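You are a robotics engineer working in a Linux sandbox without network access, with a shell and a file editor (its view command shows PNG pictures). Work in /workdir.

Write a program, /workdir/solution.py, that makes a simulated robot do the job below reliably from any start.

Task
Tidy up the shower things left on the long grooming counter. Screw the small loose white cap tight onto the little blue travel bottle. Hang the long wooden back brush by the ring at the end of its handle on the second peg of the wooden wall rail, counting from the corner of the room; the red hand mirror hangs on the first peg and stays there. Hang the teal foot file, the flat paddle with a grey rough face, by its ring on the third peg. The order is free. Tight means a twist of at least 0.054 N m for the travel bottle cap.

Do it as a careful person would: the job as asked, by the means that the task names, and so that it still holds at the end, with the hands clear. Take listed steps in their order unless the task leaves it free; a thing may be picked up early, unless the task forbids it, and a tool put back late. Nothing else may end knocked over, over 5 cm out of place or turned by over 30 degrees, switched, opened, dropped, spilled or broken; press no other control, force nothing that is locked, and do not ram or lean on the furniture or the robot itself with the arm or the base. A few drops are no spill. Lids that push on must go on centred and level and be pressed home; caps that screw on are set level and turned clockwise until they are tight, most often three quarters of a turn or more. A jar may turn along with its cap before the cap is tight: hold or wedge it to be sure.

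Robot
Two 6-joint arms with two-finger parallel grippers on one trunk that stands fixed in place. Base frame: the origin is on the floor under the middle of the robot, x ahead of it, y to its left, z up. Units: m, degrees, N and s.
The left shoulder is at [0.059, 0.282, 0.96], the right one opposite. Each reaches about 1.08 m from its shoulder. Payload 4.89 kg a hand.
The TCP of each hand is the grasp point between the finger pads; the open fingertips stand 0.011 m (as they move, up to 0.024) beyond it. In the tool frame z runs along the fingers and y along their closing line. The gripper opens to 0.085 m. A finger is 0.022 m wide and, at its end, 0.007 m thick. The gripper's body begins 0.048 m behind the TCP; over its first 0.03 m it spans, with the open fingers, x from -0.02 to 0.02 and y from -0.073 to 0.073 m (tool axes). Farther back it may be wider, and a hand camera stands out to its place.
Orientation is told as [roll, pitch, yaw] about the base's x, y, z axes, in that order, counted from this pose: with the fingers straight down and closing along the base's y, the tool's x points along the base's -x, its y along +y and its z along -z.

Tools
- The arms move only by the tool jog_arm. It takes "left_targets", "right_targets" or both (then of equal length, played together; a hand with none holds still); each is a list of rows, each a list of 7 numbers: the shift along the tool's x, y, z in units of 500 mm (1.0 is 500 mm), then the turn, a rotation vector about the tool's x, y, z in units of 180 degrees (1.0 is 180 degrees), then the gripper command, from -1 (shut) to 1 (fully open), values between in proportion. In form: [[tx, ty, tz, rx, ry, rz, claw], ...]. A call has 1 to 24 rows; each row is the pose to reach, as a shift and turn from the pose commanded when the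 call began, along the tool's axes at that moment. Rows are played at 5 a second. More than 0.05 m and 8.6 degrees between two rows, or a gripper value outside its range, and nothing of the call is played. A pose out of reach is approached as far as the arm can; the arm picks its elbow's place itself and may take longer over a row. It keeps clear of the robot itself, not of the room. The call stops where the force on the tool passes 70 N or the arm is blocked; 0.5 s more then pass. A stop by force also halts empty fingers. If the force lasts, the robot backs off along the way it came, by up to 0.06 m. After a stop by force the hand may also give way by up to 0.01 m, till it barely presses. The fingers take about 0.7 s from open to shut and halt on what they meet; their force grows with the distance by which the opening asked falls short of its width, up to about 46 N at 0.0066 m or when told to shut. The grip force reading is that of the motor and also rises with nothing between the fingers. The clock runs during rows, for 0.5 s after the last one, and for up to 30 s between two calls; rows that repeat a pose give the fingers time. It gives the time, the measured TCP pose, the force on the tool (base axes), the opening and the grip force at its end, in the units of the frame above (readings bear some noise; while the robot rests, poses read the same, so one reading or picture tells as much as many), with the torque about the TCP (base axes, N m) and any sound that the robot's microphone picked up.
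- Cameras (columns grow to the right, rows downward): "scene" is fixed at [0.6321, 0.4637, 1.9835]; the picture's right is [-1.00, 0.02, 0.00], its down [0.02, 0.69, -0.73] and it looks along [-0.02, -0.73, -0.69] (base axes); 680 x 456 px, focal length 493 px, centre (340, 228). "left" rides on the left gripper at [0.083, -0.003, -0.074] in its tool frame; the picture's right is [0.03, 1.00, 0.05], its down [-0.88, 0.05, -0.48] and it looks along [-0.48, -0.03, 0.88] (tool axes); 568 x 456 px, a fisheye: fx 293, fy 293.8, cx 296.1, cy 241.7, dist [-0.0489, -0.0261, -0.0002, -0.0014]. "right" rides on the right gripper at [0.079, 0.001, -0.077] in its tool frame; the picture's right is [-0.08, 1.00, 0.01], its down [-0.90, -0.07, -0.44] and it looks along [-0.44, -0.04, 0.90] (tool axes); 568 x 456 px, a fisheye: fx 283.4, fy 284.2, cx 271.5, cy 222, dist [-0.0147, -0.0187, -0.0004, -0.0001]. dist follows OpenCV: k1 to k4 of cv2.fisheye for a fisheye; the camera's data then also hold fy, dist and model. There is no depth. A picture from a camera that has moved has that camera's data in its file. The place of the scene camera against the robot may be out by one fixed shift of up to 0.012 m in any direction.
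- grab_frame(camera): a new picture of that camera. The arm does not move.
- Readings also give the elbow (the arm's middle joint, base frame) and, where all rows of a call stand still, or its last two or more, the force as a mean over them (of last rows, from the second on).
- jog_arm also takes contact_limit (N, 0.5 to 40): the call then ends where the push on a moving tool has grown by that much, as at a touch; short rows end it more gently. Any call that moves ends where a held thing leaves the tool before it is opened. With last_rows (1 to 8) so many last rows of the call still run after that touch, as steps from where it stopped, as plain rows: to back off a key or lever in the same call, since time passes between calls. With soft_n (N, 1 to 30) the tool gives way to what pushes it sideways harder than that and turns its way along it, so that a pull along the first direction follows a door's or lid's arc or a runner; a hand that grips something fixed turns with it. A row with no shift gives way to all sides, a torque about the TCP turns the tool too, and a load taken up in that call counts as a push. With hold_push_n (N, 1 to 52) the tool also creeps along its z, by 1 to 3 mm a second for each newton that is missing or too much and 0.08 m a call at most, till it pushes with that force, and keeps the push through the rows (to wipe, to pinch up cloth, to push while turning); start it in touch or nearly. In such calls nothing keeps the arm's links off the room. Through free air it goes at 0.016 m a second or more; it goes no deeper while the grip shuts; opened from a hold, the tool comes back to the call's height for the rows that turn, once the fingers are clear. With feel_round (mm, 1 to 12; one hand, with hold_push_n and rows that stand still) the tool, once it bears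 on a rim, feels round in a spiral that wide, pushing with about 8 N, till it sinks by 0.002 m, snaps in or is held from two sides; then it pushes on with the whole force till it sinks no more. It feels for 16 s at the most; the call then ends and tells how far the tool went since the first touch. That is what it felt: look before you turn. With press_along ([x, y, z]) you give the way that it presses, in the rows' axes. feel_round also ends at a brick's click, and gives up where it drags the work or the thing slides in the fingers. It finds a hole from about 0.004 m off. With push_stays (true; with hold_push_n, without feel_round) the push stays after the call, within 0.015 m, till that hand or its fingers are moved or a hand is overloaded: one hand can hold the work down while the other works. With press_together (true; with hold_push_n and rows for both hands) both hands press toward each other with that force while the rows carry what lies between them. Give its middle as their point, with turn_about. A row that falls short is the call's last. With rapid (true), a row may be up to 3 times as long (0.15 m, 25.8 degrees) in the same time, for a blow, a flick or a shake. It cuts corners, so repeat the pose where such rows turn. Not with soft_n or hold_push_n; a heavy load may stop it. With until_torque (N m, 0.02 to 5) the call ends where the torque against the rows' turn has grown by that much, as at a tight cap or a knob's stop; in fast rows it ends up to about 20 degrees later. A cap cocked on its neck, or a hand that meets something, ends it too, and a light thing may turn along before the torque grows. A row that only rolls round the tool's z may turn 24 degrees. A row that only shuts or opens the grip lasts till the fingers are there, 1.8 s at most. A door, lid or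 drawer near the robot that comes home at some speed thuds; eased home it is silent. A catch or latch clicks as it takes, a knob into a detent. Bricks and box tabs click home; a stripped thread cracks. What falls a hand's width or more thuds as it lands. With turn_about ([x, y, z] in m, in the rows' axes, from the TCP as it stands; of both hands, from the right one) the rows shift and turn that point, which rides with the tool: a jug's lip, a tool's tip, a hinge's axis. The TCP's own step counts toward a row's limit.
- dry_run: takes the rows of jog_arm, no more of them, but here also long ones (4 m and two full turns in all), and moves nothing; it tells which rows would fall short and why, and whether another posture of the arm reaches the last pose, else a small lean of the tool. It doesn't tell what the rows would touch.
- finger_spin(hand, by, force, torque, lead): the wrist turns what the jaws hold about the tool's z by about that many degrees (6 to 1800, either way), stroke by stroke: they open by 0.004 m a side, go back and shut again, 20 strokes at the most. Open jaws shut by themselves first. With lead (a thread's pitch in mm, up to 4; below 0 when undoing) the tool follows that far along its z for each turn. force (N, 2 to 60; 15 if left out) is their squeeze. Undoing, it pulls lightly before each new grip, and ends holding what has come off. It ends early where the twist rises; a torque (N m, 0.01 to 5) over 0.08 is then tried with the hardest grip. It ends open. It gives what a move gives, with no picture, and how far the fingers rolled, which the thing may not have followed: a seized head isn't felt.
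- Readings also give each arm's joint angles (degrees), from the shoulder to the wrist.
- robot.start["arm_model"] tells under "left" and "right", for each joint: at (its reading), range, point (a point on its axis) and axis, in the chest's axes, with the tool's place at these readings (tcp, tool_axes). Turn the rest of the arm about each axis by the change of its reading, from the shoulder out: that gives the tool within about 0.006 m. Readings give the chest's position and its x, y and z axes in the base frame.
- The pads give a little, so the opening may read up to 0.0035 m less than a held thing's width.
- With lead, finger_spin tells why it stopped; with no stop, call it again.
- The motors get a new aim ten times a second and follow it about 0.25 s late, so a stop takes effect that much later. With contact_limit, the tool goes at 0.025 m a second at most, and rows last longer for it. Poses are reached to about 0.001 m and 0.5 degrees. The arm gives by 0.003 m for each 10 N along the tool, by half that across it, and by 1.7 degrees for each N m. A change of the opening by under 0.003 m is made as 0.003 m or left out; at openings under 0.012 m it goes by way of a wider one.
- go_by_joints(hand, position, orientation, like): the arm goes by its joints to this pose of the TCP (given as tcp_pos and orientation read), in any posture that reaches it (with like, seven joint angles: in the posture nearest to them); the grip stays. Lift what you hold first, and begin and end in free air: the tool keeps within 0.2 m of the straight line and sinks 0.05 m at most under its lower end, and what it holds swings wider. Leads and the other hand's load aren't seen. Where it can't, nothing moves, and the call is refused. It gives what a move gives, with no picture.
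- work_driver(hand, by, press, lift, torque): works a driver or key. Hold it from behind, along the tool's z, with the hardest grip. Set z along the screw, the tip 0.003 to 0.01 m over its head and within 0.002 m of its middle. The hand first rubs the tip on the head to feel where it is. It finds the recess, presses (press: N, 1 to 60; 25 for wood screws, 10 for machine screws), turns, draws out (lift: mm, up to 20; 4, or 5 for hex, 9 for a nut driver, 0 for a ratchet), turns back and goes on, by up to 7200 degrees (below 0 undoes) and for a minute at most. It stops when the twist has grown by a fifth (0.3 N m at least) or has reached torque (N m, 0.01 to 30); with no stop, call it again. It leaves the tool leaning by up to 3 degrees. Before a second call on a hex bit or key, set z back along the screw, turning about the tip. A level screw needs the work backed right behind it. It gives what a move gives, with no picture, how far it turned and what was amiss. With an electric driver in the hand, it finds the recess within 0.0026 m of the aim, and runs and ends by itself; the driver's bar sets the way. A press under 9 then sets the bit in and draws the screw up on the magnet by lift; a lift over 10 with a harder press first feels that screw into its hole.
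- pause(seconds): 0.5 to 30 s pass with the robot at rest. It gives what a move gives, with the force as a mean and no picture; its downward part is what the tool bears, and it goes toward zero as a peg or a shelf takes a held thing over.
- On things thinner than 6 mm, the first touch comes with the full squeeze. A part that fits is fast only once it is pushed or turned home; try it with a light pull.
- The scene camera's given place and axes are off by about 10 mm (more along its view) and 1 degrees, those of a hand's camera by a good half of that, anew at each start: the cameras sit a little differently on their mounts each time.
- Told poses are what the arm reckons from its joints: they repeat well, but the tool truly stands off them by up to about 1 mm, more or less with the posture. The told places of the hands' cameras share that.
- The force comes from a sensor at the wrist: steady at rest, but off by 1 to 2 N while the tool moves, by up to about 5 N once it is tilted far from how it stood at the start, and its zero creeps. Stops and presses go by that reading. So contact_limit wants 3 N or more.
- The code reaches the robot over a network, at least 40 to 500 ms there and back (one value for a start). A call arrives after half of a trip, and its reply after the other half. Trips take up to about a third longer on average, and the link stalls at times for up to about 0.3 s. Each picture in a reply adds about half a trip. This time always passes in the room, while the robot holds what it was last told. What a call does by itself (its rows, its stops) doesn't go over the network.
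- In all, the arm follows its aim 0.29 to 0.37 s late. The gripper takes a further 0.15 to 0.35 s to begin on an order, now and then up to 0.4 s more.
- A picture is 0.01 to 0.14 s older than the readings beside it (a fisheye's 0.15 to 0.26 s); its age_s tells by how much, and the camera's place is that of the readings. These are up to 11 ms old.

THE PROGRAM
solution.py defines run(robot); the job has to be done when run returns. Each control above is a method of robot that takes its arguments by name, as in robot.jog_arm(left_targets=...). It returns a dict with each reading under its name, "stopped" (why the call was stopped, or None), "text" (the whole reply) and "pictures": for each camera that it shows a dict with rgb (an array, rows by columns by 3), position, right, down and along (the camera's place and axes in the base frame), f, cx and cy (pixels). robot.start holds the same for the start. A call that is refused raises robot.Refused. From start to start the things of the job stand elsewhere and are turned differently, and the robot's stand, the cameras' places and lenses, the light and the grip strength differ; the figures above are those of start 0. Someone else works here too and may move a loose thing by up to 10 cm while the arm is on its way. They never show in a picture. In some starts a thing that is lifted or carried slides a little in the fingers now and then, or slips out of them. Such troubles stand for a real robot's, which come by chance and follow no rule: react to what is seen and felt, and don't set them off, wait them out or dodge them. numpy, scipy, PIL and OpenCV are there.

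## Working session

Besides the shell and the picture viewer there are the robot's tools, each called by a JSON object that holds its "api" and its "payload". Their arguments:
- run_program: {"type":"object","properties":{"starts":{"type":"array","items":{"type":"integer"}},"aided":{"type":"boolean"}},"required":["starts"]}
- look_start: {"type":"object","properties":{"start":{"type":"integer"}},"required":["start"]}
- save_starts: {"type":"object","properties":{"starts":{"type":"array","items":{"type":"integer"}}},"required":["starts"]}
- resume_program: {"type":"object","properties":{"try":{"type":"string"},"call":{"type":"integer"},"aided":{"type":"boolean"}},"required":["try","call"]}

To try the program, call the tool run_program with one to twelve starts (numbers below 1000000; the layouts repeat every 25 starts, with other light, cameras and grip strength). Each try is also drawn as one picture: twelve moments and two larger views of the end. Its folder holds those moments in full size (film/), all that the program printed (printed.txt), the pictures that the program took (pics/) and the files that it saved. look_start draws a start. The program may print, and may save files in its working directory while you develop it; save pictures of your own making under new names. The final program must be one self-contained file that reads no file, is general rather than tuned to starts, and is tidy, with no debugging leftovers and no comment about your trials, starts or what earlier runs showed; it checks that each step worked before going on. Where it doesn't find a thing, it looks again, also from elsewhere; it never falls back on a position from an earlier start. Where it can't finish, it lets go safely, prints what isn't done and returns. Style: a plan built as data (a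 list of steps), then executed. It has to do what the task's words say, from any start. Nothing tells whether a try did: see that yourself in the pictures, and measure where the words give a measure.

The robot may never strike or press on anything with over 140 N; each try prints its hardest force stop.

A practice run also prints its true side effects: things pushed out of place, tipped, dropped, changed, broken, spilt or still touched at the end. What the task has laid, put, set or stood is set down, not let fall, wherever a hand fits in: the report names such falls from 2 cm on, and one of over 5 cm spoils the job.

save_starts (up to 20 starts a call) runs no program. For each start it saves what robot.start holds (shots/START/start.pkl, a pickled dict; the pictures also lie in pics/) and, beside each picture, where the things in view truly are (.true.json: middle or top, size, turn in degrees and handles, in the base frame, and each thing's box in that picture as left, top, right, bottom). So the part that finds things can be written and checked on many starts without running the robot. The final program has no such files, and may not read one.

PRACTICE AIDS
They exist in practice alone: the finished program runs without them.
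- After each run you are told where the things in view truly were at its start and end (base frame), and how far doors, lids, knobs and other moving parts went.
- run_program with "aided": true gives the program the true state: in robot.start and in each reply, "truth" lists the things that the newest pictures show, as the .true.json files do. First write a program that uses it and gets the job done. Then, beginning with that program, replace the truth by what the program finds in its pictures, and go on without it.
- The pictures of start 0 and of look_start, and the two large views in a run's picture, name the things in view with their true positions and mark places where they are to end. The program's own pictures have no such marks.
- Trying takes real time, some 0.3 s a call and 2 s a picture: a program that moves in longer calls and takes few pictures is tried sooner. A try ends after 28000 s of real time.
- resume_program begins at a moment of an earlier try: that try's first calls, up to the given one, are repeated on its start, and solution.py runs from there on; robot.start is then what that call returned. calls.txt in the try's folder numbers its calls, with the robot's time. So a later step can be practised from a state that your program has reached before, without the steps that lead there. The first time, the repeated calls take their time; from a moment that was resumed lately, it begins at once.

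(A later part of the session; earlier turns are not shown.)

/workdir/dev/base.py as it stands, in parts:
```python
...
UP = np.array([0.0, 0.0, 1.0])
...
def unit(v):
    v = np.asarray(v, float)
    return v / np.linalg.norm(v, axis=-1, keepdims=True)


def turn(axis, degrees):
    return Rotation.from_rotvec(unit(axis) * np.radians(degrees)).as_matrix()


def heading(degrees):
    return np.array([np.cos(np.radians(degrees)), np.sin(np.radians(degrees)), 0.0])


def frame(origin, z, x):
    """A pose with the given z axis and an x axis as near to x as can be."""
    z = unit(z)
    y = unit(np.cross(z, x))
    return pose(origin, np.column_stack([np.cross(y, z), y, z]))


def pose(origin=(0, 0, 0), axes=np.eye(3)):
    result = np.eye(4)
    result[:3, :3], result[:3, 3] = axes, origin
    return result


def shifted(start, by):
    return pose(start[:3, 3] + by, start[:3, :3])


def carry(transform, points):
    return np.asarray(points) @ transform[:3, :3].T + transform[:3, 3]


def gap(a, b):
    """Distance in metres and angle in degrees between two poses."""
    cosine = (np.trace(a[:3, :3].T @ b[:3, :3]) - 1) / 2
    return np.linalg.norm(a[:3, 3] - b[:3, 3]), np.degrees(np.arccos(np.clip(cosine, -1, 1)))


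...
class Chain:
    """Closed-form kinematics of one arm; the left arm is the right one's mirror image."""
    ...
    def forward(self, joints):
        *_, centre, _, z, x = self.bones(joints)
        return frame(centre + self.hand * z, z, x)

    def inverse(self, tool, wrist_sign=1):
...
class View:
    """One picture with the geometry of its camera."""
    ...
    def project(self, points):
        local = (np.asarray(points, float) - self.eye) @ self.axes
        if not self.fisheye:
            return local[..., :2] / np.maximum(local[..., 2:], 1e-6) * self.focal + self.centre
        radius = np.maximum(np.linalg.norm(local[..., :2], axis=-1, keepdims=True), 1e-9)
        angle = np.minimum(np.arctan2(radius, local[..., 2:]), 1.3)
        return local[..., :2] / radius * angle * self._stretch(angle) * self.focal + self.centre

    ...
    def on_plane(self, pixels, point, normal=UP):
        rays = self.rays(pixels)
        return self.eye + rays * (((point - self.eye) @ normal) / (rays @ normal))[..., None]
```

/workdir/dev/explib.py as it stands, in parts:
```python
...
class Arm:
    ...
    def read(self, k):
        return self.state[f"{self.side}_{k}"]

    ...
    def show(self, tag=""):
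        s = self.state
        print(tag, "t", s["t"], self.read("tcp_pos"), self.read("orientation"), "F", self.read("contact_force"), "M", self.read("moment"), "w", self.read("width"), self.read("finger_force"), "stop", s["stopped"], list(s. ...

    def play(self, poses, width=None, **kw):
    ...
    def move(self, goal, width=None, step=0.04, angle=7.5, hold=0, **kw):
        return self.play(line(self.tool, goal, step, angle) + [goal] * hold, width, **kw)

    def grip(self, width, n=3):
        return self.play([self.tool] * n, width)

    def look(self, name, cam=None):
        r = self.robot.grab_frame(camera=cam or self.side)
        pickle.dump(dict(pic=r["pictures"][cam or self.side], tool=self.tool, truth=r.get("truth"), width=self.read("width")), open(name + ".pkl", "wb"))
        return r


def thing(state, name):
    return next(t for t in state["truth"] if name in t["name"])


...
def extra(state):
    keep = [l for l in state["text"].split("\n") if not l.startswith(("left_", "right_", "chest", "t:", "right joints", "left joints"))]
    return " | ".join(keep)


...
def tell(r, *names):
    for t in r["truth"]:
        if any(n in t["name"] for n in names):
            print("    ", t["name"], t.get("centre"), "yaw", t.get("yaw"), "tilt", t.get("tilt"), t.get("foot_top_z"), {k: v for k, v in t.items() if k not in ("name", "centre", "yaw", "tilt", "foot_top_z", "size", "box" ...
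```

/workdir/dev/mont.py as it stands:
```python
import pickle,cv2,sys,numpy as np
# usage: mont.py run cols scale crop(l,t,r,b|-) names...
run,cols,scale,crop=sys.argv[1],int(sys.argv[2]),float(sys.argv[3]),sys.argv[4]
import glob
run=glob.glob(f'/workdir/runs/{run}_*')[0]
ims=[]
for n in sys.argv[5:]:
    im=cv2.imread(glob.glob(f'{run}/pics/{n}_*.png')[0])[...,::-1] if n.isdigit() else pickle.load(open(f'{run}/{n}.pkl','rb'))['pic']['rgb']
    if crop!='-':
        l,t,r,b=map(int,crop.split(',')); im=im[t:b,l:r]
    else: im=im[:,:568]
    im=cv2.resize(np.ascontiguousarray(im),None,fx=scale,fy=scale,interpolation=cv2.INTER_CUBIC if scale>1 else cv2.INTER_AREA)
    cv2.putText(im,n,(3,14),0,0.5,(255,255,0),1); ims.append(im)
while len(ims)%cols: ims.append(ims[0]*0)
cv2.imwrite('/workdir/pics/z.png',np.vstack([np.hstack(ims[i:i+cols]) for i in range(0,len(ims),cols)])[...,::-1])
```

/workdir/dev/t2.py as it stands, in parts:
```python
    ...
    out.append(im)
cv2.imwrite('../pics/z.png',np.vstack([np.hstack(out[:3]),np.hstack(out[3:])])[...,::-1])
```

View /workdir/pics/z.png

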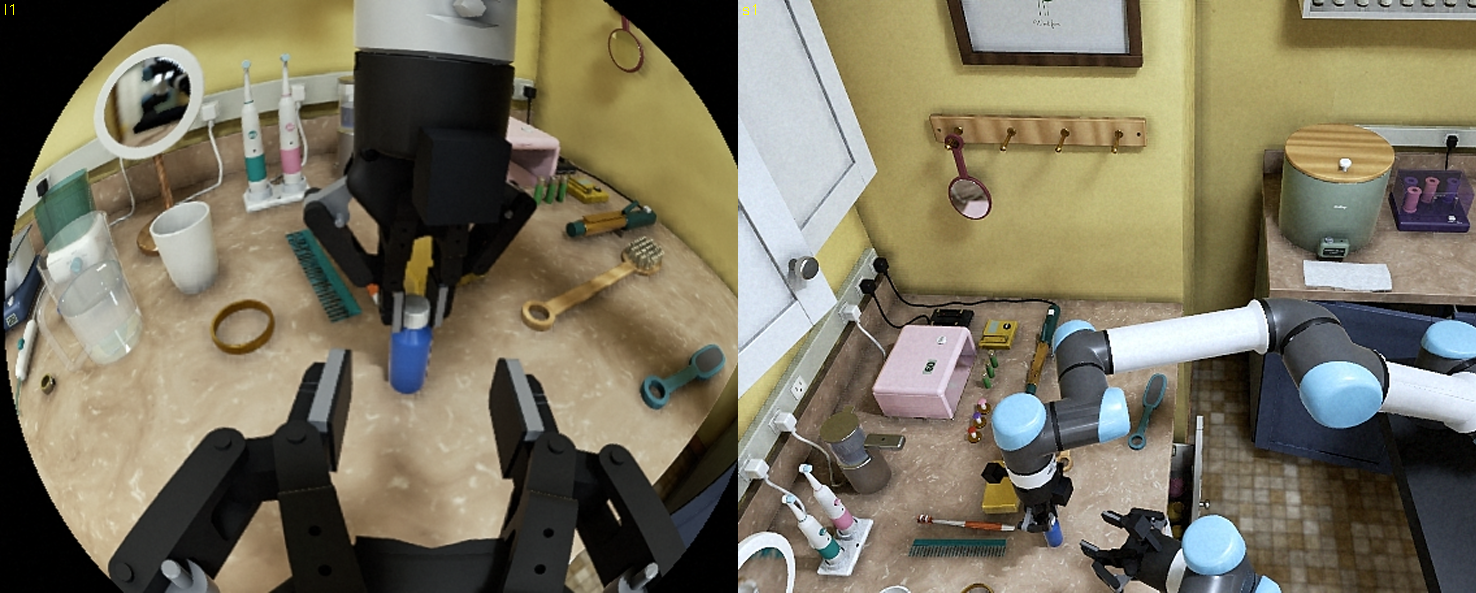

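```bash
cd /workdir/dev; head -n 4 ../runs/009_start0/printed.txt; tail -n 1 ../runs/010_start0/calls.txt; cat > e10.py <<'EOF'


def run(robot):
    R = Arm(robot, "right"); L = Arm(robot, "left"); L.claw = 0.05 / 0.0425 - 1
    z0 = 0.858
    b = np.array([0.861, -0.082])
    az = np.degrees(np.arctan2(b[1] - 0.42, b[0] - 0.06))
    R.grip(0.03)
    R.move(frame((*b, 1.05), -UP, heading(az + 15)))
    R.move(frame((*b, 1.05), -UP, heading(az + 90)), 0.02, hold=1)
    T = frame((0, 0, 0), heading(az) * np.cos(0.3) + UP * np.sin(0.3), UP)
    L.move(shifted(T, np.array([*b, 1.14]) - heading(az) * 0.24 - T[:3, :3] @ [0.08, 0, -0.075]), hold=1)
    R.look("side", "left")
    R.move(frame((*b, 1.05), -UP, heading(az + 180)), 0.02, hold=1); R.look("front", "left")
    R.move(frame((*b, 1.05), -UP, heading(az + 90)))
    R.move(frame((*b, 1.05), -UP, heading(az)), 0.02, hold=1); R.look("back", "left")
EOF
cat base.py explib.py e10.py > ../solution.py
```

```text
start 0.9562 -160.0 Fz 3.5 Mz 0.0 w 0.02 | b 23.0 cap 0.937 rel 173.0 
plain 0.9562 -160.0 Fz 3.7 Mz 0.0 w 0.02 | b 23.0 cap 0.937 rel 173.0 
open 0.953 -160.0 Fz 0.5 Mz 0.0 w 0.0304 | b 23.0 cap 0.937 rel 173.0 
back 0.9558 140.0 Fz -0.1 Mz -0.01 w 0.0304 | b 23.0 cap 0.937 rel 173.0 
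59 101.0 s grab_frame
```

{"api": "resume_program", "payload": {"try": "runs/010_start0", "call": 59}}

```text
start 0: the program ran to its end; ended at 115 s after 10 calls; force stops 0; side effects: none; picture: runs/011_start0/film.png
truly, at the start (base frame, m): travel shampoo bottle middle [0.861, -0.082, 0.898], turned 27.0 degrees; back brush middle [0.866, -0.389, 0.87], turned -89.0 degrees; second peg top [0.962, -0.682, 1.342], turned 176.0 degrees; pumice foot file middle [0.697, -0.367, 0.862], turned -105.0 degrees; third peg top [0.853, -0.674, 1.342], turned 176.0 degrees
truly, at the end (base frame, m): travel shampoo bottle middle [0.862, -0.082, 0.898], turned 29.0 degrees; back brush middle [0.866, -0.389, 0.87], turned -89.0 degrees; second peg top [0.962, -0.682, 1.342], turned 176.0 degrees; pumice foot file middle [0.697, -0.367, 0.862], turned -105.0 degrees; third peg top [0.853, -0.674, 1.342], turned 176.0 degrees; travel bottle cap middle [0.862, -0.082, 0.938], turned -110.0 degrees; sponge middle [0.972, -0.186, 0.873]; bangle middle [0.983, 0.028, 0.863], turned -4.0 degrees; comb middle [1.036, -0.071, 0.86], turned -91.0 degrees; toothbrush middle [1.033, -0.116, 0.866], turned -96.0 degrees; rinse cup middle [1.091, 0.065, 0.9], turned -94.0 degrees; measuring jug middle [1.021, 0.188, 0.925], turned 66.0 degrees; gel nail tip stand middle [1.057, -0.309, 0.873], turned -4.0 degrees; gel nail tip stand middle [1.055, -0.344, 0.873], turned -4.0 degrees; toothbrush head middle [1.239, -0.104, 1.054], turned -94.0 degrees; toothbrush head middle [1.243, -0.05, 1.054], turned -94.0 degrees
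```

```bash
cd /workdir/dev && cat > t3.py <<'EOF'
from base import *
import pickle
out=[]
def side(v,T,plane,o=0):
    g=np.arange(-0.12,0.12,0.0004); A,B=np.meshgrid(g,g-0.08)
    P=np.stack([A,0*A,B],-1) if plane=='x' else np.stack([0*A+o,A,B],-1)
    uv=v.project(carry(T,P)).astype(np.float32)
    im=(255*(cv2.remap(v.rgb,uv[...,0],uv[...,1],cv2.INTER_CUBIC)/255.)**0.6).astype(np.uint8)
    for i in range(0,600,50):
        im[i,::5]=(255,255,0); im[::5,i]=(255,255,0)
        cv2.putText(im,str(round(i*.4-120)),(i,12),0,0.4,(255,0,0)); cv2.putText(im,str(round(i*.4-200)),(0,i),0,0.4,(255,0,0))
    return im
for n,p,o in (('side','x',0),('front','y',0.0),('back','y',-0.05)):
    d=pickle.load(open(f'../runs/011_start0/{n}.pkl','rb')); out.append(side(View(d['pic']),d['tool'],p,o))
cv2.imwrite('../pics/z.png',np.hstack(out)[...,::-1])
EOF
python3 t3.py
```

```text
(no output)
```

View /workdir/pics/z.png

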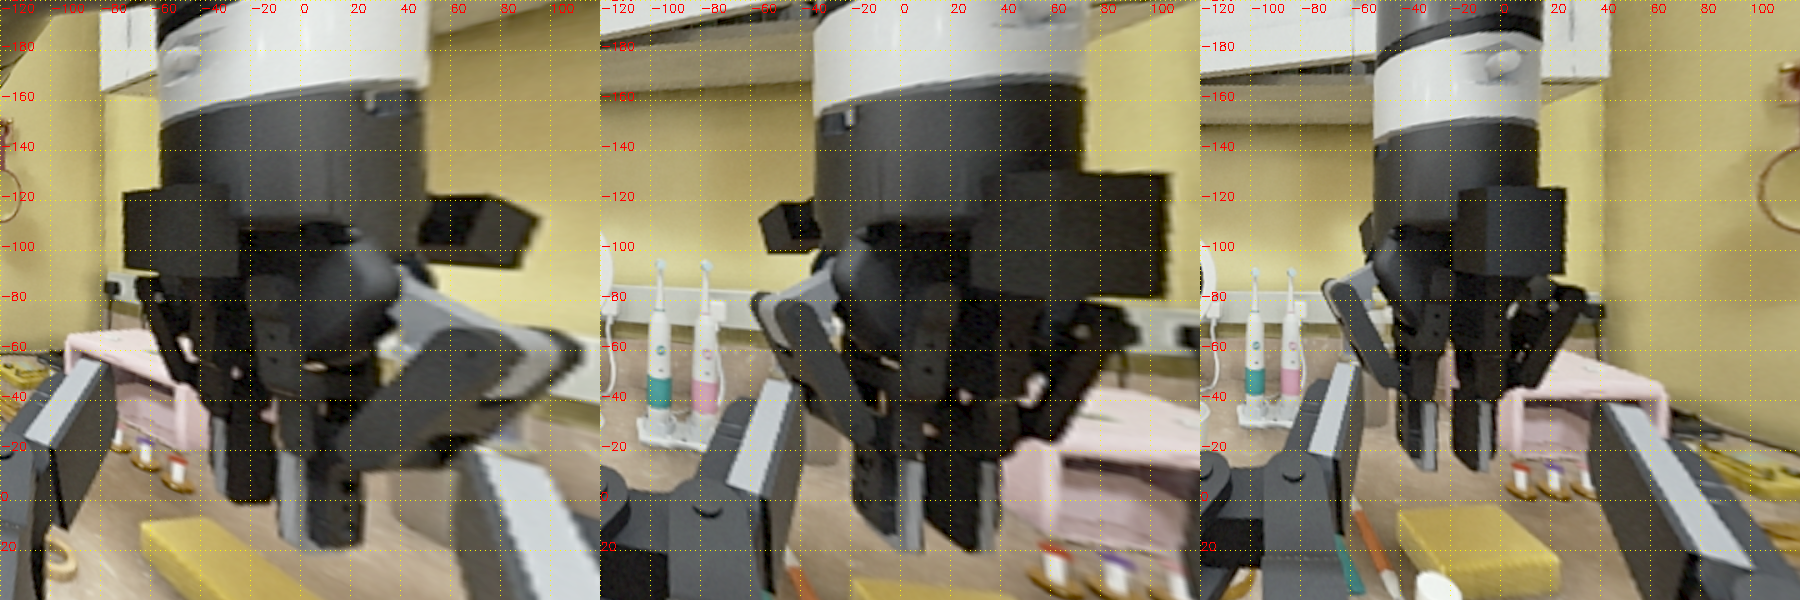

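```bash
cd /workdir/dev && cat > t3.py <<'EOF'
from base import *
import pickle, itertools
out=[]
def box(im,v,T,lo,hi,c):
    P=np.array(list(itertools.product(*zip(lo,hi))))
    for i,j in itertools.combinations(range(8),2):
        if bin(i^j).count('1')==1:
            uv=(v.project(carry(T,np.linspace(P[i],P[j],8)))+0.5)*2
            cv2.polylines(im,[uv.astype(np.int32)],False,c,1)
for n in ('side','front','back'):
    d=pickle.load(open(f'../runs/011_start0/{n}.pkl','rb')); v=View(d['pic']); T=d['tool']
    print(np.round(T[:3,3],3),np.round(T[:3,0],2),np.round(v.eye,3),np.round(carry(np.linalg.inv(T),v.eye),3))
    im=cv2.resize((255*(v.rgb/255.)**0.6).astype(np.uint8),None,fx=2,fy=2,interpolation=cv2.INTER_CUBIC)
    box(im,v,T,(-0.06,-0.02,-0.135),(-0.035,0.02,-0.09),(255,0,0))
    box(im,v,T,(0.065,-0.02,-0.125),(0.11,0.02,-0.07),(0,255,0))
    box(im,v,T,(-0.011,-0.017,-0.014),(0.011,0.017,0.023),(0,255,255))
    c=(v.project(carry(T,[0,0,-0.08]))*2).astype(int)
    out.append(cv2.getRectSubPix(im,(600,600),(float(c[0]),float(c[1]))))
cv2.imwrite('../pics/z.png',np.hstack(out)[...,::-1])
for r,ns in (('004',['c1','c2','c3','c5','c6']),('005',['c3','c6','c7']),('006',['c6','c7'])):
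  for n in ns:
    d=pickle.load(open(f'../runs/{r}_start0/{n}.pkl','rb')); v=View(d['pic'])
    M=np.linalg.inv(d['tool'])@pose(v.eye,v.axes); print(n,np.round(M[:3,3],4),np.round(Rotation.from_matrix(M[:3,:3]).as_rotvec(degrees=True),2))
EOF
python3 t3.py
```

```text
[ 0.858 -0.084  1.034] [0.99 0.12 0.01] [0.658 0.048 1.143] [-0.182 -0.156 -0.11 ]
[ 0.857 -0.082  1.034] [0.99 0.17 0.01] [0.658 0.048 1.143] [-0.174 -0.16  -0.112]
[ 0.857 -0.083  1.039] [ 1.   -0.07  0.01] [0.658 0.048 1.143] [-0.207 -0.116 -0.106]
c1 [ 0.0804  0.0003 -0.0776] [-19.57 -21.6   92.62]
c2 [ 0.0803  0.0003 -0.0777] [-19.59 -21.63  92.62]
c3 [ 0.0803  0.0003 -0.0778] [-19.51 -21.56  92.63]
c5 [ 0.08    0.0004 -0.0775] [-19.64 -21.52  92.66]
c6 [ 0.08    0.0002 -0.0778] [-19.56 -21.62  92.63]
c3 [ 0.0799  0.0002 -0.0774] [-19.52 -21.57  92.65]
c6 [ 0.0803  0.0003 -0.0777] [-19.61 -21.58  92.63]
c7 [ 0.08    0.0003 -0.0776] [-19.62 -21.55  92.64]
c6 [ 0.0803  0.0005 -0.0775] [-19.54 -21.5   92.65]
c7 [ 0.0798  0.0001 -0.0774] [-19.63 -21.58  92.64]
```

View /workdir/pics/z.png

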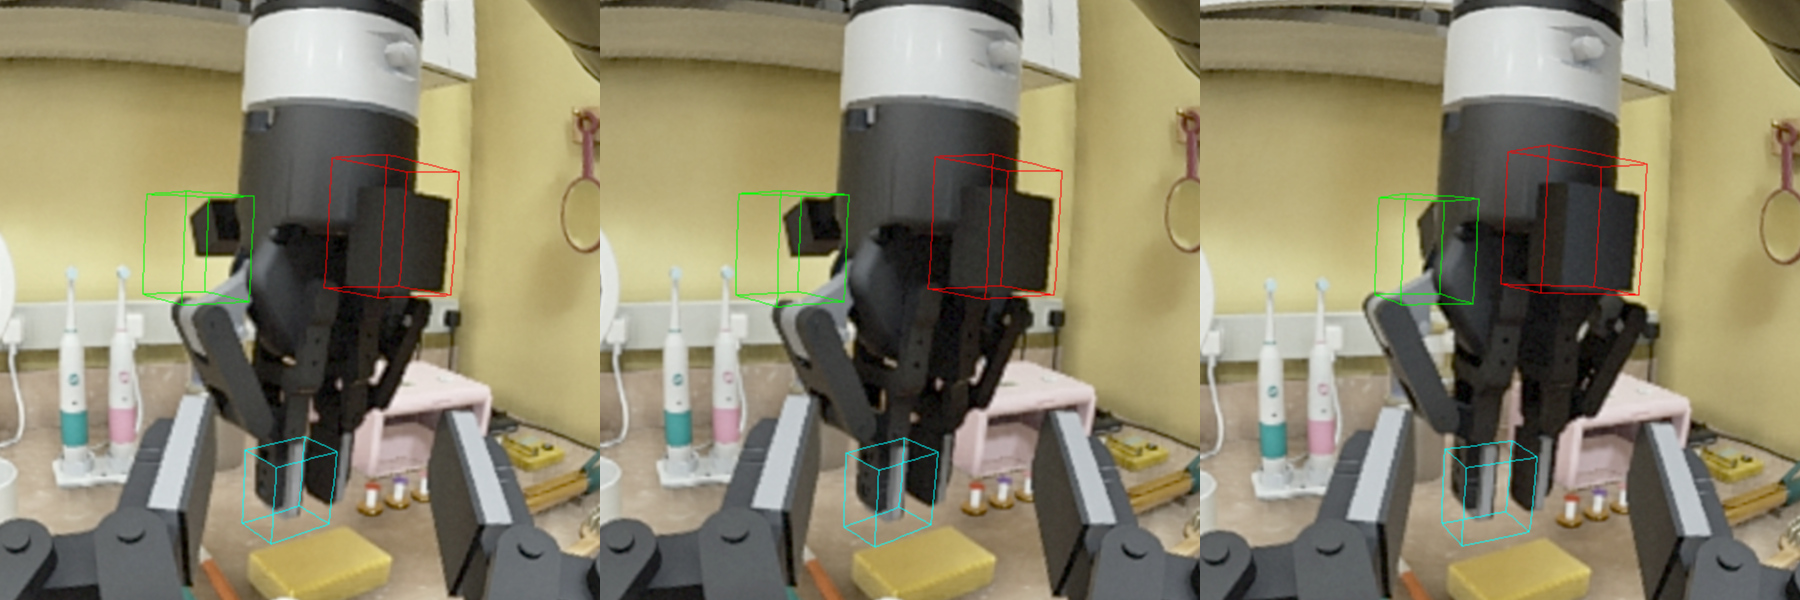

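```bash
cd /workdir/dev
cat > e11.py <<'EOF'

import itertools
EYE = np.array([0.08, 0.0, -0.077])


def joint_path(chain, a, b, step=0.04, angle=7.5):
    fine = [chain.forward(a + (b - a) * t) for t in np.linspace(0, 1, 241)]
    out, last = [], fine[0]
    for p, nxt in zip(fine[1:], fine[2:]):
        d, an = gap(last, nxt)
        if d > step or an > angle:
            out.append(p); last = p
    return out + [fine[-1]]


def swing(A, goal, width=None, **kw):
    q = A.chain.inverse(goal)
    assert q is not None, goal
    ps = joint_path(A.chain, A.chain.inverse(A.tool), q) + [goal]
    for i in range(0, len(ps), 23):
        A.play(ps[i:i + 23], width, **kw)
        if extra(A.state): print("   swing:", extra(A.state)); break


def run(robot):
    R = Arm(robot, "right"); L = Arm(robot, "left")
    S = robot.start
    p2, p3 = np.array(thing(S, "second")["top"]), np.array(thing(S, "third")["top"])
    z0 = thing(S, "back brush")["foot_top_z"][0]
    a = unit(p2 - p3); n = np.cross(UP, a)
    o = p2 - 0.33 * a - 0.05 * n; o[2] = z0
    room = pose(o, np.column_stack([a, n, UP]))
    pickle.dump(dict(room=room, start={k: v for k, v in S.items()}), open("start.pkl", "wb"))
    def cam(eye, yaw, lean, side=0):
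        Rm = turn(UP, yaw) @ turn((0, 1, 0), -lean) @ turn((1, 0, 0), side) @ np.diag([1, -1, -1.])
        return room @ pose(np.array(eye) - Rm @ EYE, Rm)
    def ok(T):
        q = R.chain.inverse(T)
        return q is not None and q[2] > 14 and abs(q[4]) < 151 and abs(q[5]) < 168
    swing(L, frame((0.40, 0.42, 1.30), -UP, (-1, 0, 0)))
    swing(R, shifted(R.tool, [0.08, 0.14, -0.06])); R.look("A1")
    for name, T in (("B1", cam((0.0, 0.62, 0.38), 180, 0)), ("B2", cam((0.15, 0.55, 0.33), 90, 5, -15)), ("B3", cam((0.05, 0.40, 0.30), 200, 10, 0)), ("B4", cam((0.15, 0.50, 0.30), 270, 50, 0))):
        if ok(T):
            swing(R, T); R.look(name)
        else: print("skip", name)
    def wall_axes(b, d, c=0):
        return room[:3, :3] @ turn((0, 1, 0), c) @ turn(UP, b) @ turn((1, 0, 0), d) @ frame((0, 0, 0), (0, -1, 0), UP)[:3, :3]
    for name, eye in (("R1", (0.08, 0.40, 0.48)), ("R2", (0.10, 0.22, 0.52)), ("R3", (0.24, 0.22, 0.50))):
        for back, b in itertools.product((0, 0.03, 0.06), (25, 30, 35, 40, 45, 50)):
            Rm = wall_axes(b, 5); T = pose(carry(room, eye) - a * back - Rm @ EYE, Rm)
            if ok(T):
                swing(R, T); R.look(name); print(name, back, b, R.joints); break
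    for t in R.look("S1", "scene")["truth"] + R.state["truth"]:
        if "door" in t["name"] or "cabinet" in t["name"]: print(t)
    hub = lambda yaw: room @ frame((0.12, 0.42, 0.16), -UP, heading(yaw))
    for key, peg, far in (("back brush", p2, 0.08), ("foot file", p3, 0.06)):
        k = key[0]
        swing(R, hub(-90))
        t = thing(R.look(k + "s", "scene"), key)
        for it in range(2):
            u = -heading(t["yaw"])
            ring = np.array(t["centre"]) + u * (t["size"][0] / 2 - 0.018); ring[2] = z0 + 0.0045
            G = frame(ring - u * far + UP * 0.02, -UP, u)
            H = shifted(G, UP * (0.10, 0.035)[it])
            swing(R, H if ok(H) else shifted(H, -a * 0.04), 0.04); t = thing(R.look(f"{k}h{it}"), key)
        R.move(G, step=0.005, contact_limit=4); R.show("down")
        R.grip(0, 1); R.show("grip"); R.look(k + "g")
        held = np.linalg.inv(R.tool) @ frame(ring, -UP, u)
        if R.move(shifted(R.tool, UP * 0.1 - a * 0.02), step=0.02): R.show("LOST"); R.look(k + "lost"); continue
        R.show("lift"); tell(R.look(k + "l"), key)
        swing(R, hub(-90))
        if R.read("width") < 0.005: R.show("LOST"); R.look(k + "lost"); continue
        tell(R.look(k + "t"), key)
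        def tool(point, ang): return pose(point, wall_axes(*ang)) @ np.linalg.inv(held)
        mid = peg + [0, 0, -0.004]
        grid = list(itertools.product(range(0, 46, 3), (0, 5, 10, 15), range(0, 41, 4)))
        th = next(g for g in sorted(grid, key=lambda g: np.hypot(g[0], g[1] - 10) + 0.3 * g[2]) if all(ok(tool(mid + n * s + UP * s * 0.17, g)) for s in (0, 0.07)))
        re = next(g for g in sorted(grid, key=lambda g: max(g[0] - 25, 0) ** 2 / 20 + 0.1 * g[0] + 0.5 * g[1] + g[2]) if ok(tool(mid, g)))
        print("thread", th, "release", re)
        swing(R, tool(mid + n * 0.16 - a * 0.06, th))
        if R.read("width") < 0.005: R.show("LOST"); R.look(k + "lost"); continue
        R.look(k + "p0")
        R.move(tool(mid + n * 0.07 + UP * 0.012, th), step=0.02, hold=1); R.show("front"); tell(R.look(k + "p1"), key)
        if R.read("width") < 0.005: R.show("LOST"); R.look(k + "lost"); continue
        stop = R.move(tool(mid, th), step=0.005, contact_limit=4); R.show("threaded"); R.look(k + "p2")
        R.move(tool(mid - UP * 0.002, re), step=0.005, angle=3, contact_limit=4); R.show("upright")
        R.move(tool(mid - UP * 0.016, re), step=0.002, contact_limit=3); R.show("lowered"); print("   by", carry(R.tool, held[:3, 3]) - mid); tell(R.look(k + "p3"), key)
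        R.grip(0.036, 1)
        R.move(R.tool @ pose((0, 0, -0.09)), step=0.015); R.show("away"); print(extra(R.state)); tell(R.look(k + "p4"), key)
    swing(R, hub(-90))
EOF
cat base.py explib.py e11.py > ../solution.py
```

```text
(no output)
```

{"api": "run_program", "payload": {"starts": [1], "aided": true}}

```text
start 1: the program ran to its end; ended at 105 s after 65 calls; force stops 0; side effects: none; picture: runs/012_start1/film.png
truly, at the start (base frame, m): travel shampoo bottle middle [0.618, -0.284, 0.908], turned 146.0 degrees; back brush middle [0.807, -0.26, 0.88], turned -90.0 degrees; second peg top [0.934, -0.544, 1.352], turned 179.0 degrees; pumice foot file middle [0.708, -0.304, 0.872], turned -78.0 degrees; third peg top [0.824, -0.542, 1.352], turned 179.0 degrees
truly, at the end (base frame, m): travel shampoo bottle middle [0.618, -0.284, 0.908], turned 146.0 degrees; back brush middle [0.934, -0.538, 1.191], turned -15.0 degrees; second peg top [0.934, -0.544, 1.352], turned 179.0 degrees; pumice foot file middle [0.824, -0.525, 1.259], turned -110.0 degrees; third peg top [0.824, -0.542, 1.352], turned 179.0 degrees; travel bottle cap middle [0.7, -0.032, 0.875], turned 4.0 degrees; sponge middle [0.915, -0.049, 0.883]; gel nail tip stand middle [0.971, -0.188, 0.883], turned -35.0 degrees; rechargeable battery middle [0.968, -0.289, 0.893], turned -111.0 degrees; curling iron clamp middle [0.908, -0.393, 0.906], turned to -0.0 degrees (shut 0.0, open 22.0); rechargeable battery middle [0.971, -0.335, 0.893], turned -133.0 degrees; gel nail tip stand middle [1.028, -0.127, 0.883], turned -47.0 degrees; gel nail tip stand middle [1.023, -0.261, 0.883], turned 51.0 degrees; curling iron middle [0.907, -0.405, 0.884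], turned -91.0 degrees; alkaline battery middle [0.595, -0.243, 0.714], turned -86.0 degrees; toothbrush middle [0.972, 0.025, 0.876], turned -93.0 degrees
truly, parts that move: curling iron clamp turns from 0 (shut) to 22 (open) degrees: -0 at the start, -0 to -0 on the way, -0 at the end; right counter top drawer slides from 0 (shut) to 504 (open) mm: 81.1 at the start, 81.1 to 81.1 on the way, 81.1 at the end; nail lamp start button slides from 0 (shut) to 3 (open) mm: -0 at the start, -0 to -0 on the way, -0 at the end; curling iron switch slides from 0 (shut) to 12 (open) mm: 0 at the start, 0 to 0 on the way, 0 at the end
876 -0.00036843 -0.00538705]
     back brush [0.917, -0.516, 1.197] yaw 117.0 tilt 80 [1.029, 1.365] {'handles': [[0.923, -0.527, 1.224]]}
away t 59.4 [0.8747, -0.4379, 1.2842] [-1.6, 79.3, 117.3] F [1.3, -0.1, 2.1] M [0.26, 0.2, -0.22] w 0.0355 0.1 stop None []

     back brush [0.924, -0.541, 1.192] yaw -165.0 tilt 91 [1.022, 1.361] {'handles': [[0.925, -0.548, 1.221]]}
down t 74.5 [0.7037, -0.2815, 0.8917] [0.1, 0.2, -78.2] F [0.4, 0.3, 0.3] M [-0.04, 0.06, 0.0] w 0.0398 0.1 stop None []
grip t 76.0 [0.7036, -0.2815, 0.8922] [0.1, 0.2, -78.2] F [0.7, 0.4, 0.7] M [-0.08, 0.09, 0.0] w 0.0172 71.8 stop None []
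lift t 78.2 [0.6834, -0.2806, 0.9926] [0.1, 0.2, -78.2] F [0.5, -0.1, 0.4] M [0.01, 0.08, 0.0] w 0.0172 72.2 stop None []
     pumice foot file [0.689, -0.304, 0.973] yaw -79.0 tilt 0 [0.968, 0.978] {'handles': [[0.684, -0.28, 0.973]]}
     pumice foot file [0.732, -0.149, 1.009] yaw 88.0 tilt 0 [1.004, 1.014] {'handles': [[0.731, -0.174, 1.01]]}
thread (33, 10, 0) release (30, 10, 0)
front t 91.6 [0.8094, -0.4467, 1.3041] [1.1, 80.2, 122.9] F [1.0, -0.1, 2.1] M [0.28, 0.24, -0.18] w 0.0168 71.5 stop None []
     pumice foot file [0.817, -0.461, 1.279] yaw 122.0 tilt 80 [1.178, 1.379] {'handles': [[0.819, -0.464, 1.303]]}
threaded t 94.9 [0.8085, -0.4916, 1.2955] [2.0, 80.2, 123.9] F [2.0, -0.6, 0.8] M [0.23, 0.25, -0.08] w 0.0168 71.7 stop stopped in row 12 (right hand): the force on the tool changed by as much as was asked; the commanded pose now lies on the row's line, as far along as the tool got []
upright t 96.3 [0.8095, -0.4919, 1.2956] [1.3, 80.1, 122.5] F [2.3, -0.8, 1.3] M [0.36, 0.34, -0.09] w 0.0168 72.0 stop stopped in row 3 (right hand): the force on the tool changed by as much as was asked; the commanded pose now lies on the row's line, as far along as the tool got []
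lowered t 97.4 [0.8092, -0.4924, 1.2952] [2.3, 79.9, 123.4] F [3.2, -0.4, 0.0] M [0.32, 0.4, -0.06] w 0.0168 71.5 stop stopped in row 2 (right hand): the force on the tool changed by as much as was asked; the commanded pose now lies on the row's line, as far along as the tool got []
   by [0.00163596 0.02434504 0.00278333]
     pumice foot file [0.817, -0.506, 1.27] yaw 123.0 tilt 80 [1.17, 1.37] {'handles': [[0.819, -0.51, 1.294]]}
away t 100.9 [0.7632, -0.4162, 1.3117] [-1.4, 80.1, 119.3] F [1.3, -0.4, 2.7] M [0.32, 0.25, -0.19] w 0.0363 0.0 stop None []

     pumice foot file [0.817, -0.527, 1.26] yaw -145.0 tilt 92 [1.157, 1.363] {'handles': [[0.819, -0.525, 1.284]]}
```

```bash
cd /workdir; head -n 22 runs/012_start1/printed.txt | cut -c1-200; ls runs/012_start1
```

```text
skip B4
down t 31.8 [0.8072, -0.1901, 0.8919] [0.0, -0.4, -90.3] F [0.6, 0.2, 0.8] M [-0.03, 0.09, 0.01] w 0.0406 0.0 stop None []
grip t 33.4 [0.8072, -0.1901, 0.8924] [0.0, -0.5, -90.3] F [0.3, 0.1, 2.2] M [-0.02, 0.15, 0.04] w 0.0199 72.0 stop None []
lift t 35.6 [0.7868, -0.1906, 0.9929] [0.0, -0.3, -90.3] F [0.4, 0.1, -0.6] M [0.09, 0.05, -0.01] w 0.0199 71.8 stop None []
     back brush [0.787, -0.261, 0.98] yaw -90.0 tilt 0 [0.967, 0.993] {'handles': [[0.787, -0.232, 0.972]]}
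     back brush [0.734, -0.103, 1.015] yaw 89.0 tilt 1 [1.0, 1.03] {'handles': [[0.733, -0.132, 1.007]]}
thread (30, 15, 0) release (30, 10, 0)
front t 48.6 [0.917, -0.4392, 1.2879] [-1.1, 74.7, 118.3] F [1.0, -0.1, 1.1] M [0.22, 0.21, -0.18] w 0.0199 72.3 stop None []
     back brush [0.914, -0.435, 1.218] yaw 118.0 tilt 75 [1.052, 1.384] {'handles': [[0.921, -0.448, 1.244]]}
threaded t 52.7 [0.9145, -0.5087, 1.2758] [-1.2, 74.7, 117.7] F [0.7, 0.1, 2.0] M [0.31, 0.25, -0.15] w 0.0199 71.6 stop None []
upright t 54.1 [0.9176, -0.5151, 1.2705] [-1.4, 79.1, 117.5] F [1.2, 0.0, 1.5] M [0.25, 0.23, -0.2] w 0.0199 71.8 stop None []
lowered t 55.6 [0.9169, -0.5149, 1.2673] [-1.7, 79.3, 117.2] F [0.6, -0.2, 2.2] M [0.22, 0.15, -0.2] w 0.0199 71.5 stop stopped in row 4 (right hand): the force on the tool changed by as much as was a
   by [-0.00061876 -0.00036843 -0.00538705]
     back brush [0.917, -0.516, 1.197] yaw 117.0 tilt 80 [1.029, 1.365] {'handles': [[0.923, -0.527, 1.224]]}
away t 59.4 [0.8747, -0.4379, 1.2842] [-1.6, 79.3, 117.3] F [1.3, -0.1, 2.1] M [0.26, 0.2, -0.22] w 0.0355 0.1 stop None []

     back brush [0.924, -0.541, 1.192] yaw -165.0 tilt 91 [1.022, 1.361] {'handles': [[0.925, -0.548, 1.221]]}
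down t 74.5 [0.7037, -0.2815, 0.8917] [0.1, 0.2, -78.2] F [0.4, 0.3, 0.3] M [-0.04, 0.06, 0.0] w 0.0398 0.1 stop None []
grip t 76.0 [0.7036, -0.2815, 0.8922] [0.1, 0.2, -78.2] F [0.7, 0.4, 0.7] M [-0.08, 0.09, 0.0] w 0.0172 71.8 stop None []
lift t 78.2 [0.6834, -0.2806, 0.9926] [0.1, 0.2, -78.2] F [0.5, -0.1, 0.4] M [0.01, 0.08, 0.0] w 0.0172 72.2 stop None []
     pumice foot file [0.689, -0.304, 0.973] yaw -79.0 tilt 0 [0.968, 0.978] {'handles': [[0.684, -0.28, 0.973]]}
     pumice foot file [0.732, -0.149, 1.009] yaw 88.0 tilt 0 [1.004, 1.014] {'handles': [[0.731, -0.174, 1.01]]}
A1.pkl
B1.pkl
B2.pkl
B3.pkl
S1.pkl
bg.pkl
bh0.pkl
bh1.pkl
bl.pkl
bp0.pkl
bp1.pkl
bp2.pkl
bp3.pkl
bp4.pkl
bs.pkl
bt.pkl
calls.txt
fg.pkl
fh0.pkl
fh1.pkl
film
film.png
fl.pkl
fp0.pkl
fp1.pkl
fp2.pkl
fp3.pkl
fp4.pkl
fs.pkl
ft.pkl
pics
printed.txt
solution.py
start.pkl
```

```bash
cd /workdir; python3 dev/mont.py 012 4 0.85 - B1 B2 bg bp0 bp1 bp3 bp4 fp1
```

```text
(no output)
```

View /workdir/pics/z.png

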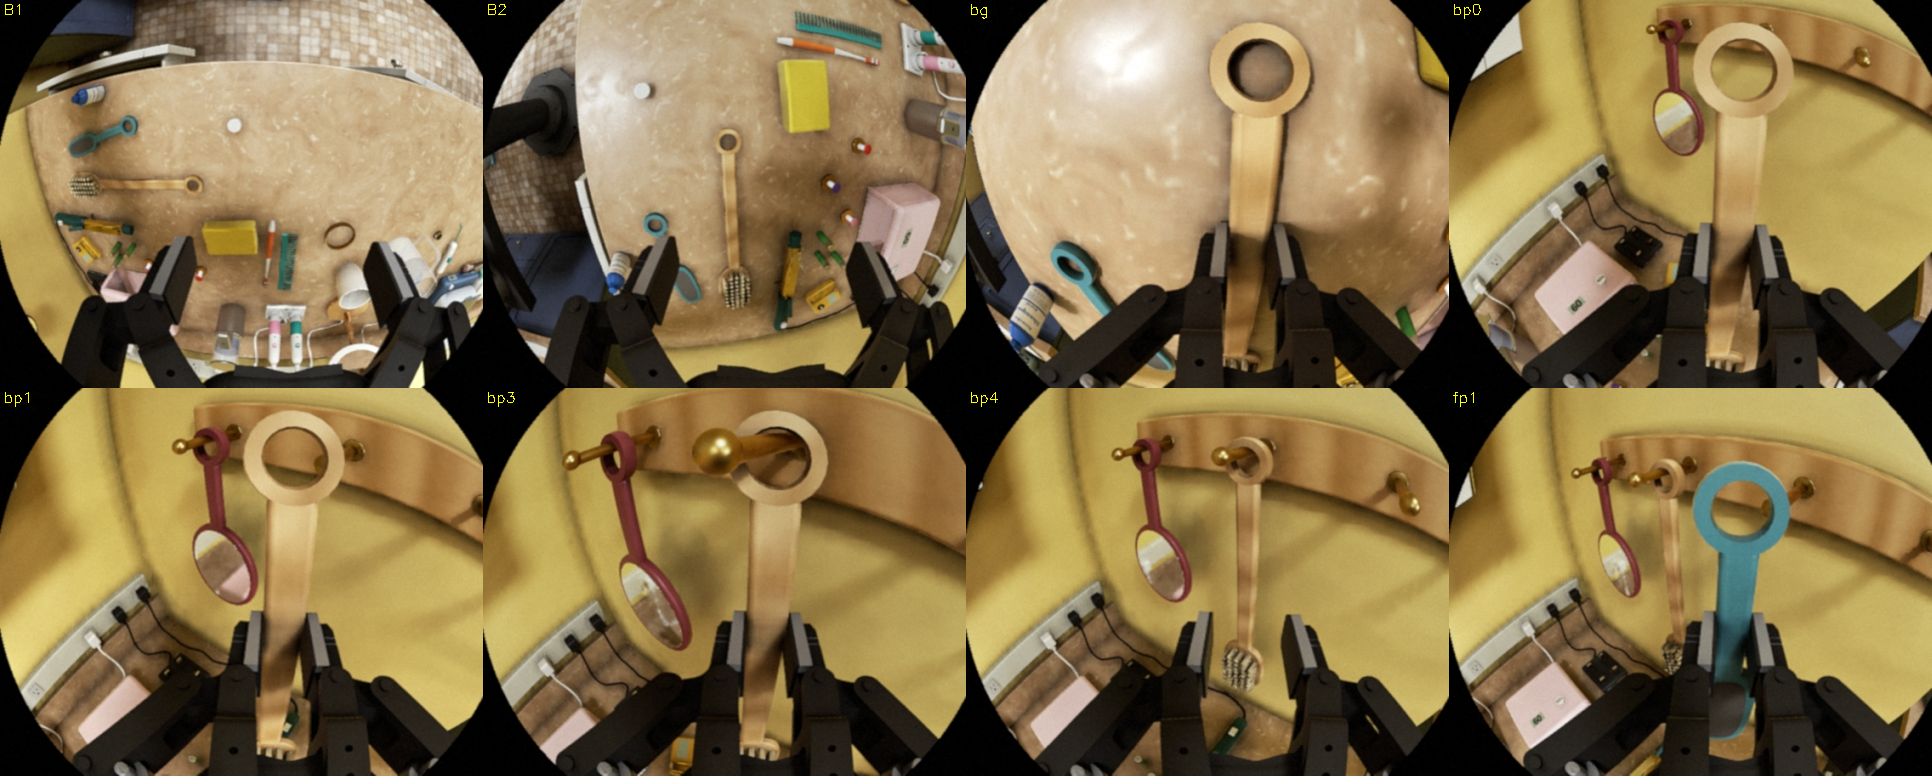

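```bash
cd /workdir/dev && cat > calib0.py <<'EOF'
from base import *
import pickle, itertools, copy
from scipy.optimize import least_squares
def ortho(v,T,half,res):
    X,Y=np.meshgrid(np.arange(-half[0],half[0],res),np.arange(-half[1],half[1],res)); P=carry(T,np.stack([X,Y,0*X],-1))
    uv=v.project(P).astype(np.float32)
    return cv2.remap(v.rgb,uv[...,0],uv[...,1],cv2.INTER_CUBIC)
def fix(v,x):
    w=copy.copy(v); w.eye=v.eye+v.axes@x[:3]; w.axes=v.axes@Rotation.from_rotvec(x[3:6]).as_matrix(); return w
def calib(V,room):
    sift=cv2.SIFT_create(3000,contrastThreshold=0.008); F=[]; T=room@pose((0.2,0.5,0))
    for v in V:
        k,d=sift.detectAndCompute(cv2.cvtColor(ortho(v,T,(0.2,0.4),0.001),cv2.COLOR_RGB2GRAY),None)
        p=np.array([a.pt for a in k])-0.25; w=carry(T,np.c_[p*0.001-[0.2,0.4],np.zeros(len(p))]); F.append((v.project(w),w,d))
    pairs=[]
    for i,j in itertools.combinations(range(len(V)),2):
        m=np.array([(a.queryIdx,a.trainIdx) for a,b in cv2.BFMatcher().knnMatch(F[i][2],F[j][2],k=2) if a.distance<0.75*b.distance])
        m=m[np.linalg.norm(F[i][1][m[:,0]]-F[j][1][m[:,1]],axis=1)<0.04]
        pairs.append((i,j,F[i][0][m[:,0]],F[j][0][m[:,1]]))
    def res(x):
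        W=[fix(v,x) for v in V]
        return np.concatenate([(W[j].project(W[i].on_plane(a,room[:3,3]))-b).ravel() for i,j,a,b in pairs])
    x=np.zeros(6)
    for fs in (5,1,0.5): x=least_squares(res,x,loss='cauchy',f_scale=fs,x_scale=0.01).x
    print(np.round(x,4),np.median(abs(res(x))),len(res(x))//2); return x
if __name__=='__main__':
    ld=lambda n:pickle.load(open(f'../runs/012_start1/{n}.pkl','rb'))
    room=ld('start')['room']
    x=calib([View(ld(n)['pic']) for n in 'A1 B1 B2 B3 bh0 bh1 fh0 fh1 bt ft'.split()],room)
    G=lambda n:fix(View(ld(n)['pic']),x)
    def grid(im,res,half,st):
        im=im.copy()
        for i in np.arange(0,im.shape[1],st/res): im[::4,int(i)]=0; cv2.putText(im,str(round((i*res-half[0])*1000)),(int(i),10),0,0.35,(255,0,0))
        for i in np.arange(0,im.shape[0],st/res): im[int(i),::4]=0; cv2.putText(im,str(round((i*res-half[1])*1000)),(0,int(i)),0,0.35,(255,0,0))
        return im
    top=[grid(ortho(G(n),room@frame((a,0.05,0.484),(-1,0,0),(0,1,0)),(0.06,0.04),0.0002),0.0002,(0.06,0.04),0.01)[:400,:600] for n,a in (('bp3',0.44),('bp3',0.33),('fp3',0.33))]
    rows=[np.hstack(top)]
    S=ld('start')['start']
    for n,key in (('B2','back brush'),('B3','foot file')):
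        t=[t for t in S['truth'] if key in t['name']][0]; u=-heading(t['yaw']); c=np.array(t['centre']); c[2]=room[2,3]+0.009
        rows.append(grid(ortho(G(n),frame(c+u*(t['size'][0]/2-0.018-0.15),-UP,u),(0.18,0.04),0.0002),0.0002,(0.33,0.04),0.01)[:400,:1800])
    cv2.imwrite('../pics/z.png',np.vstack(rows)[...,::-1])
EOF
python3 calib0.py
```

```text
[-0.0013 -0.0015  0.0064  0.0048  0.0014  0.0062] 0.4798146468980846 1551
```

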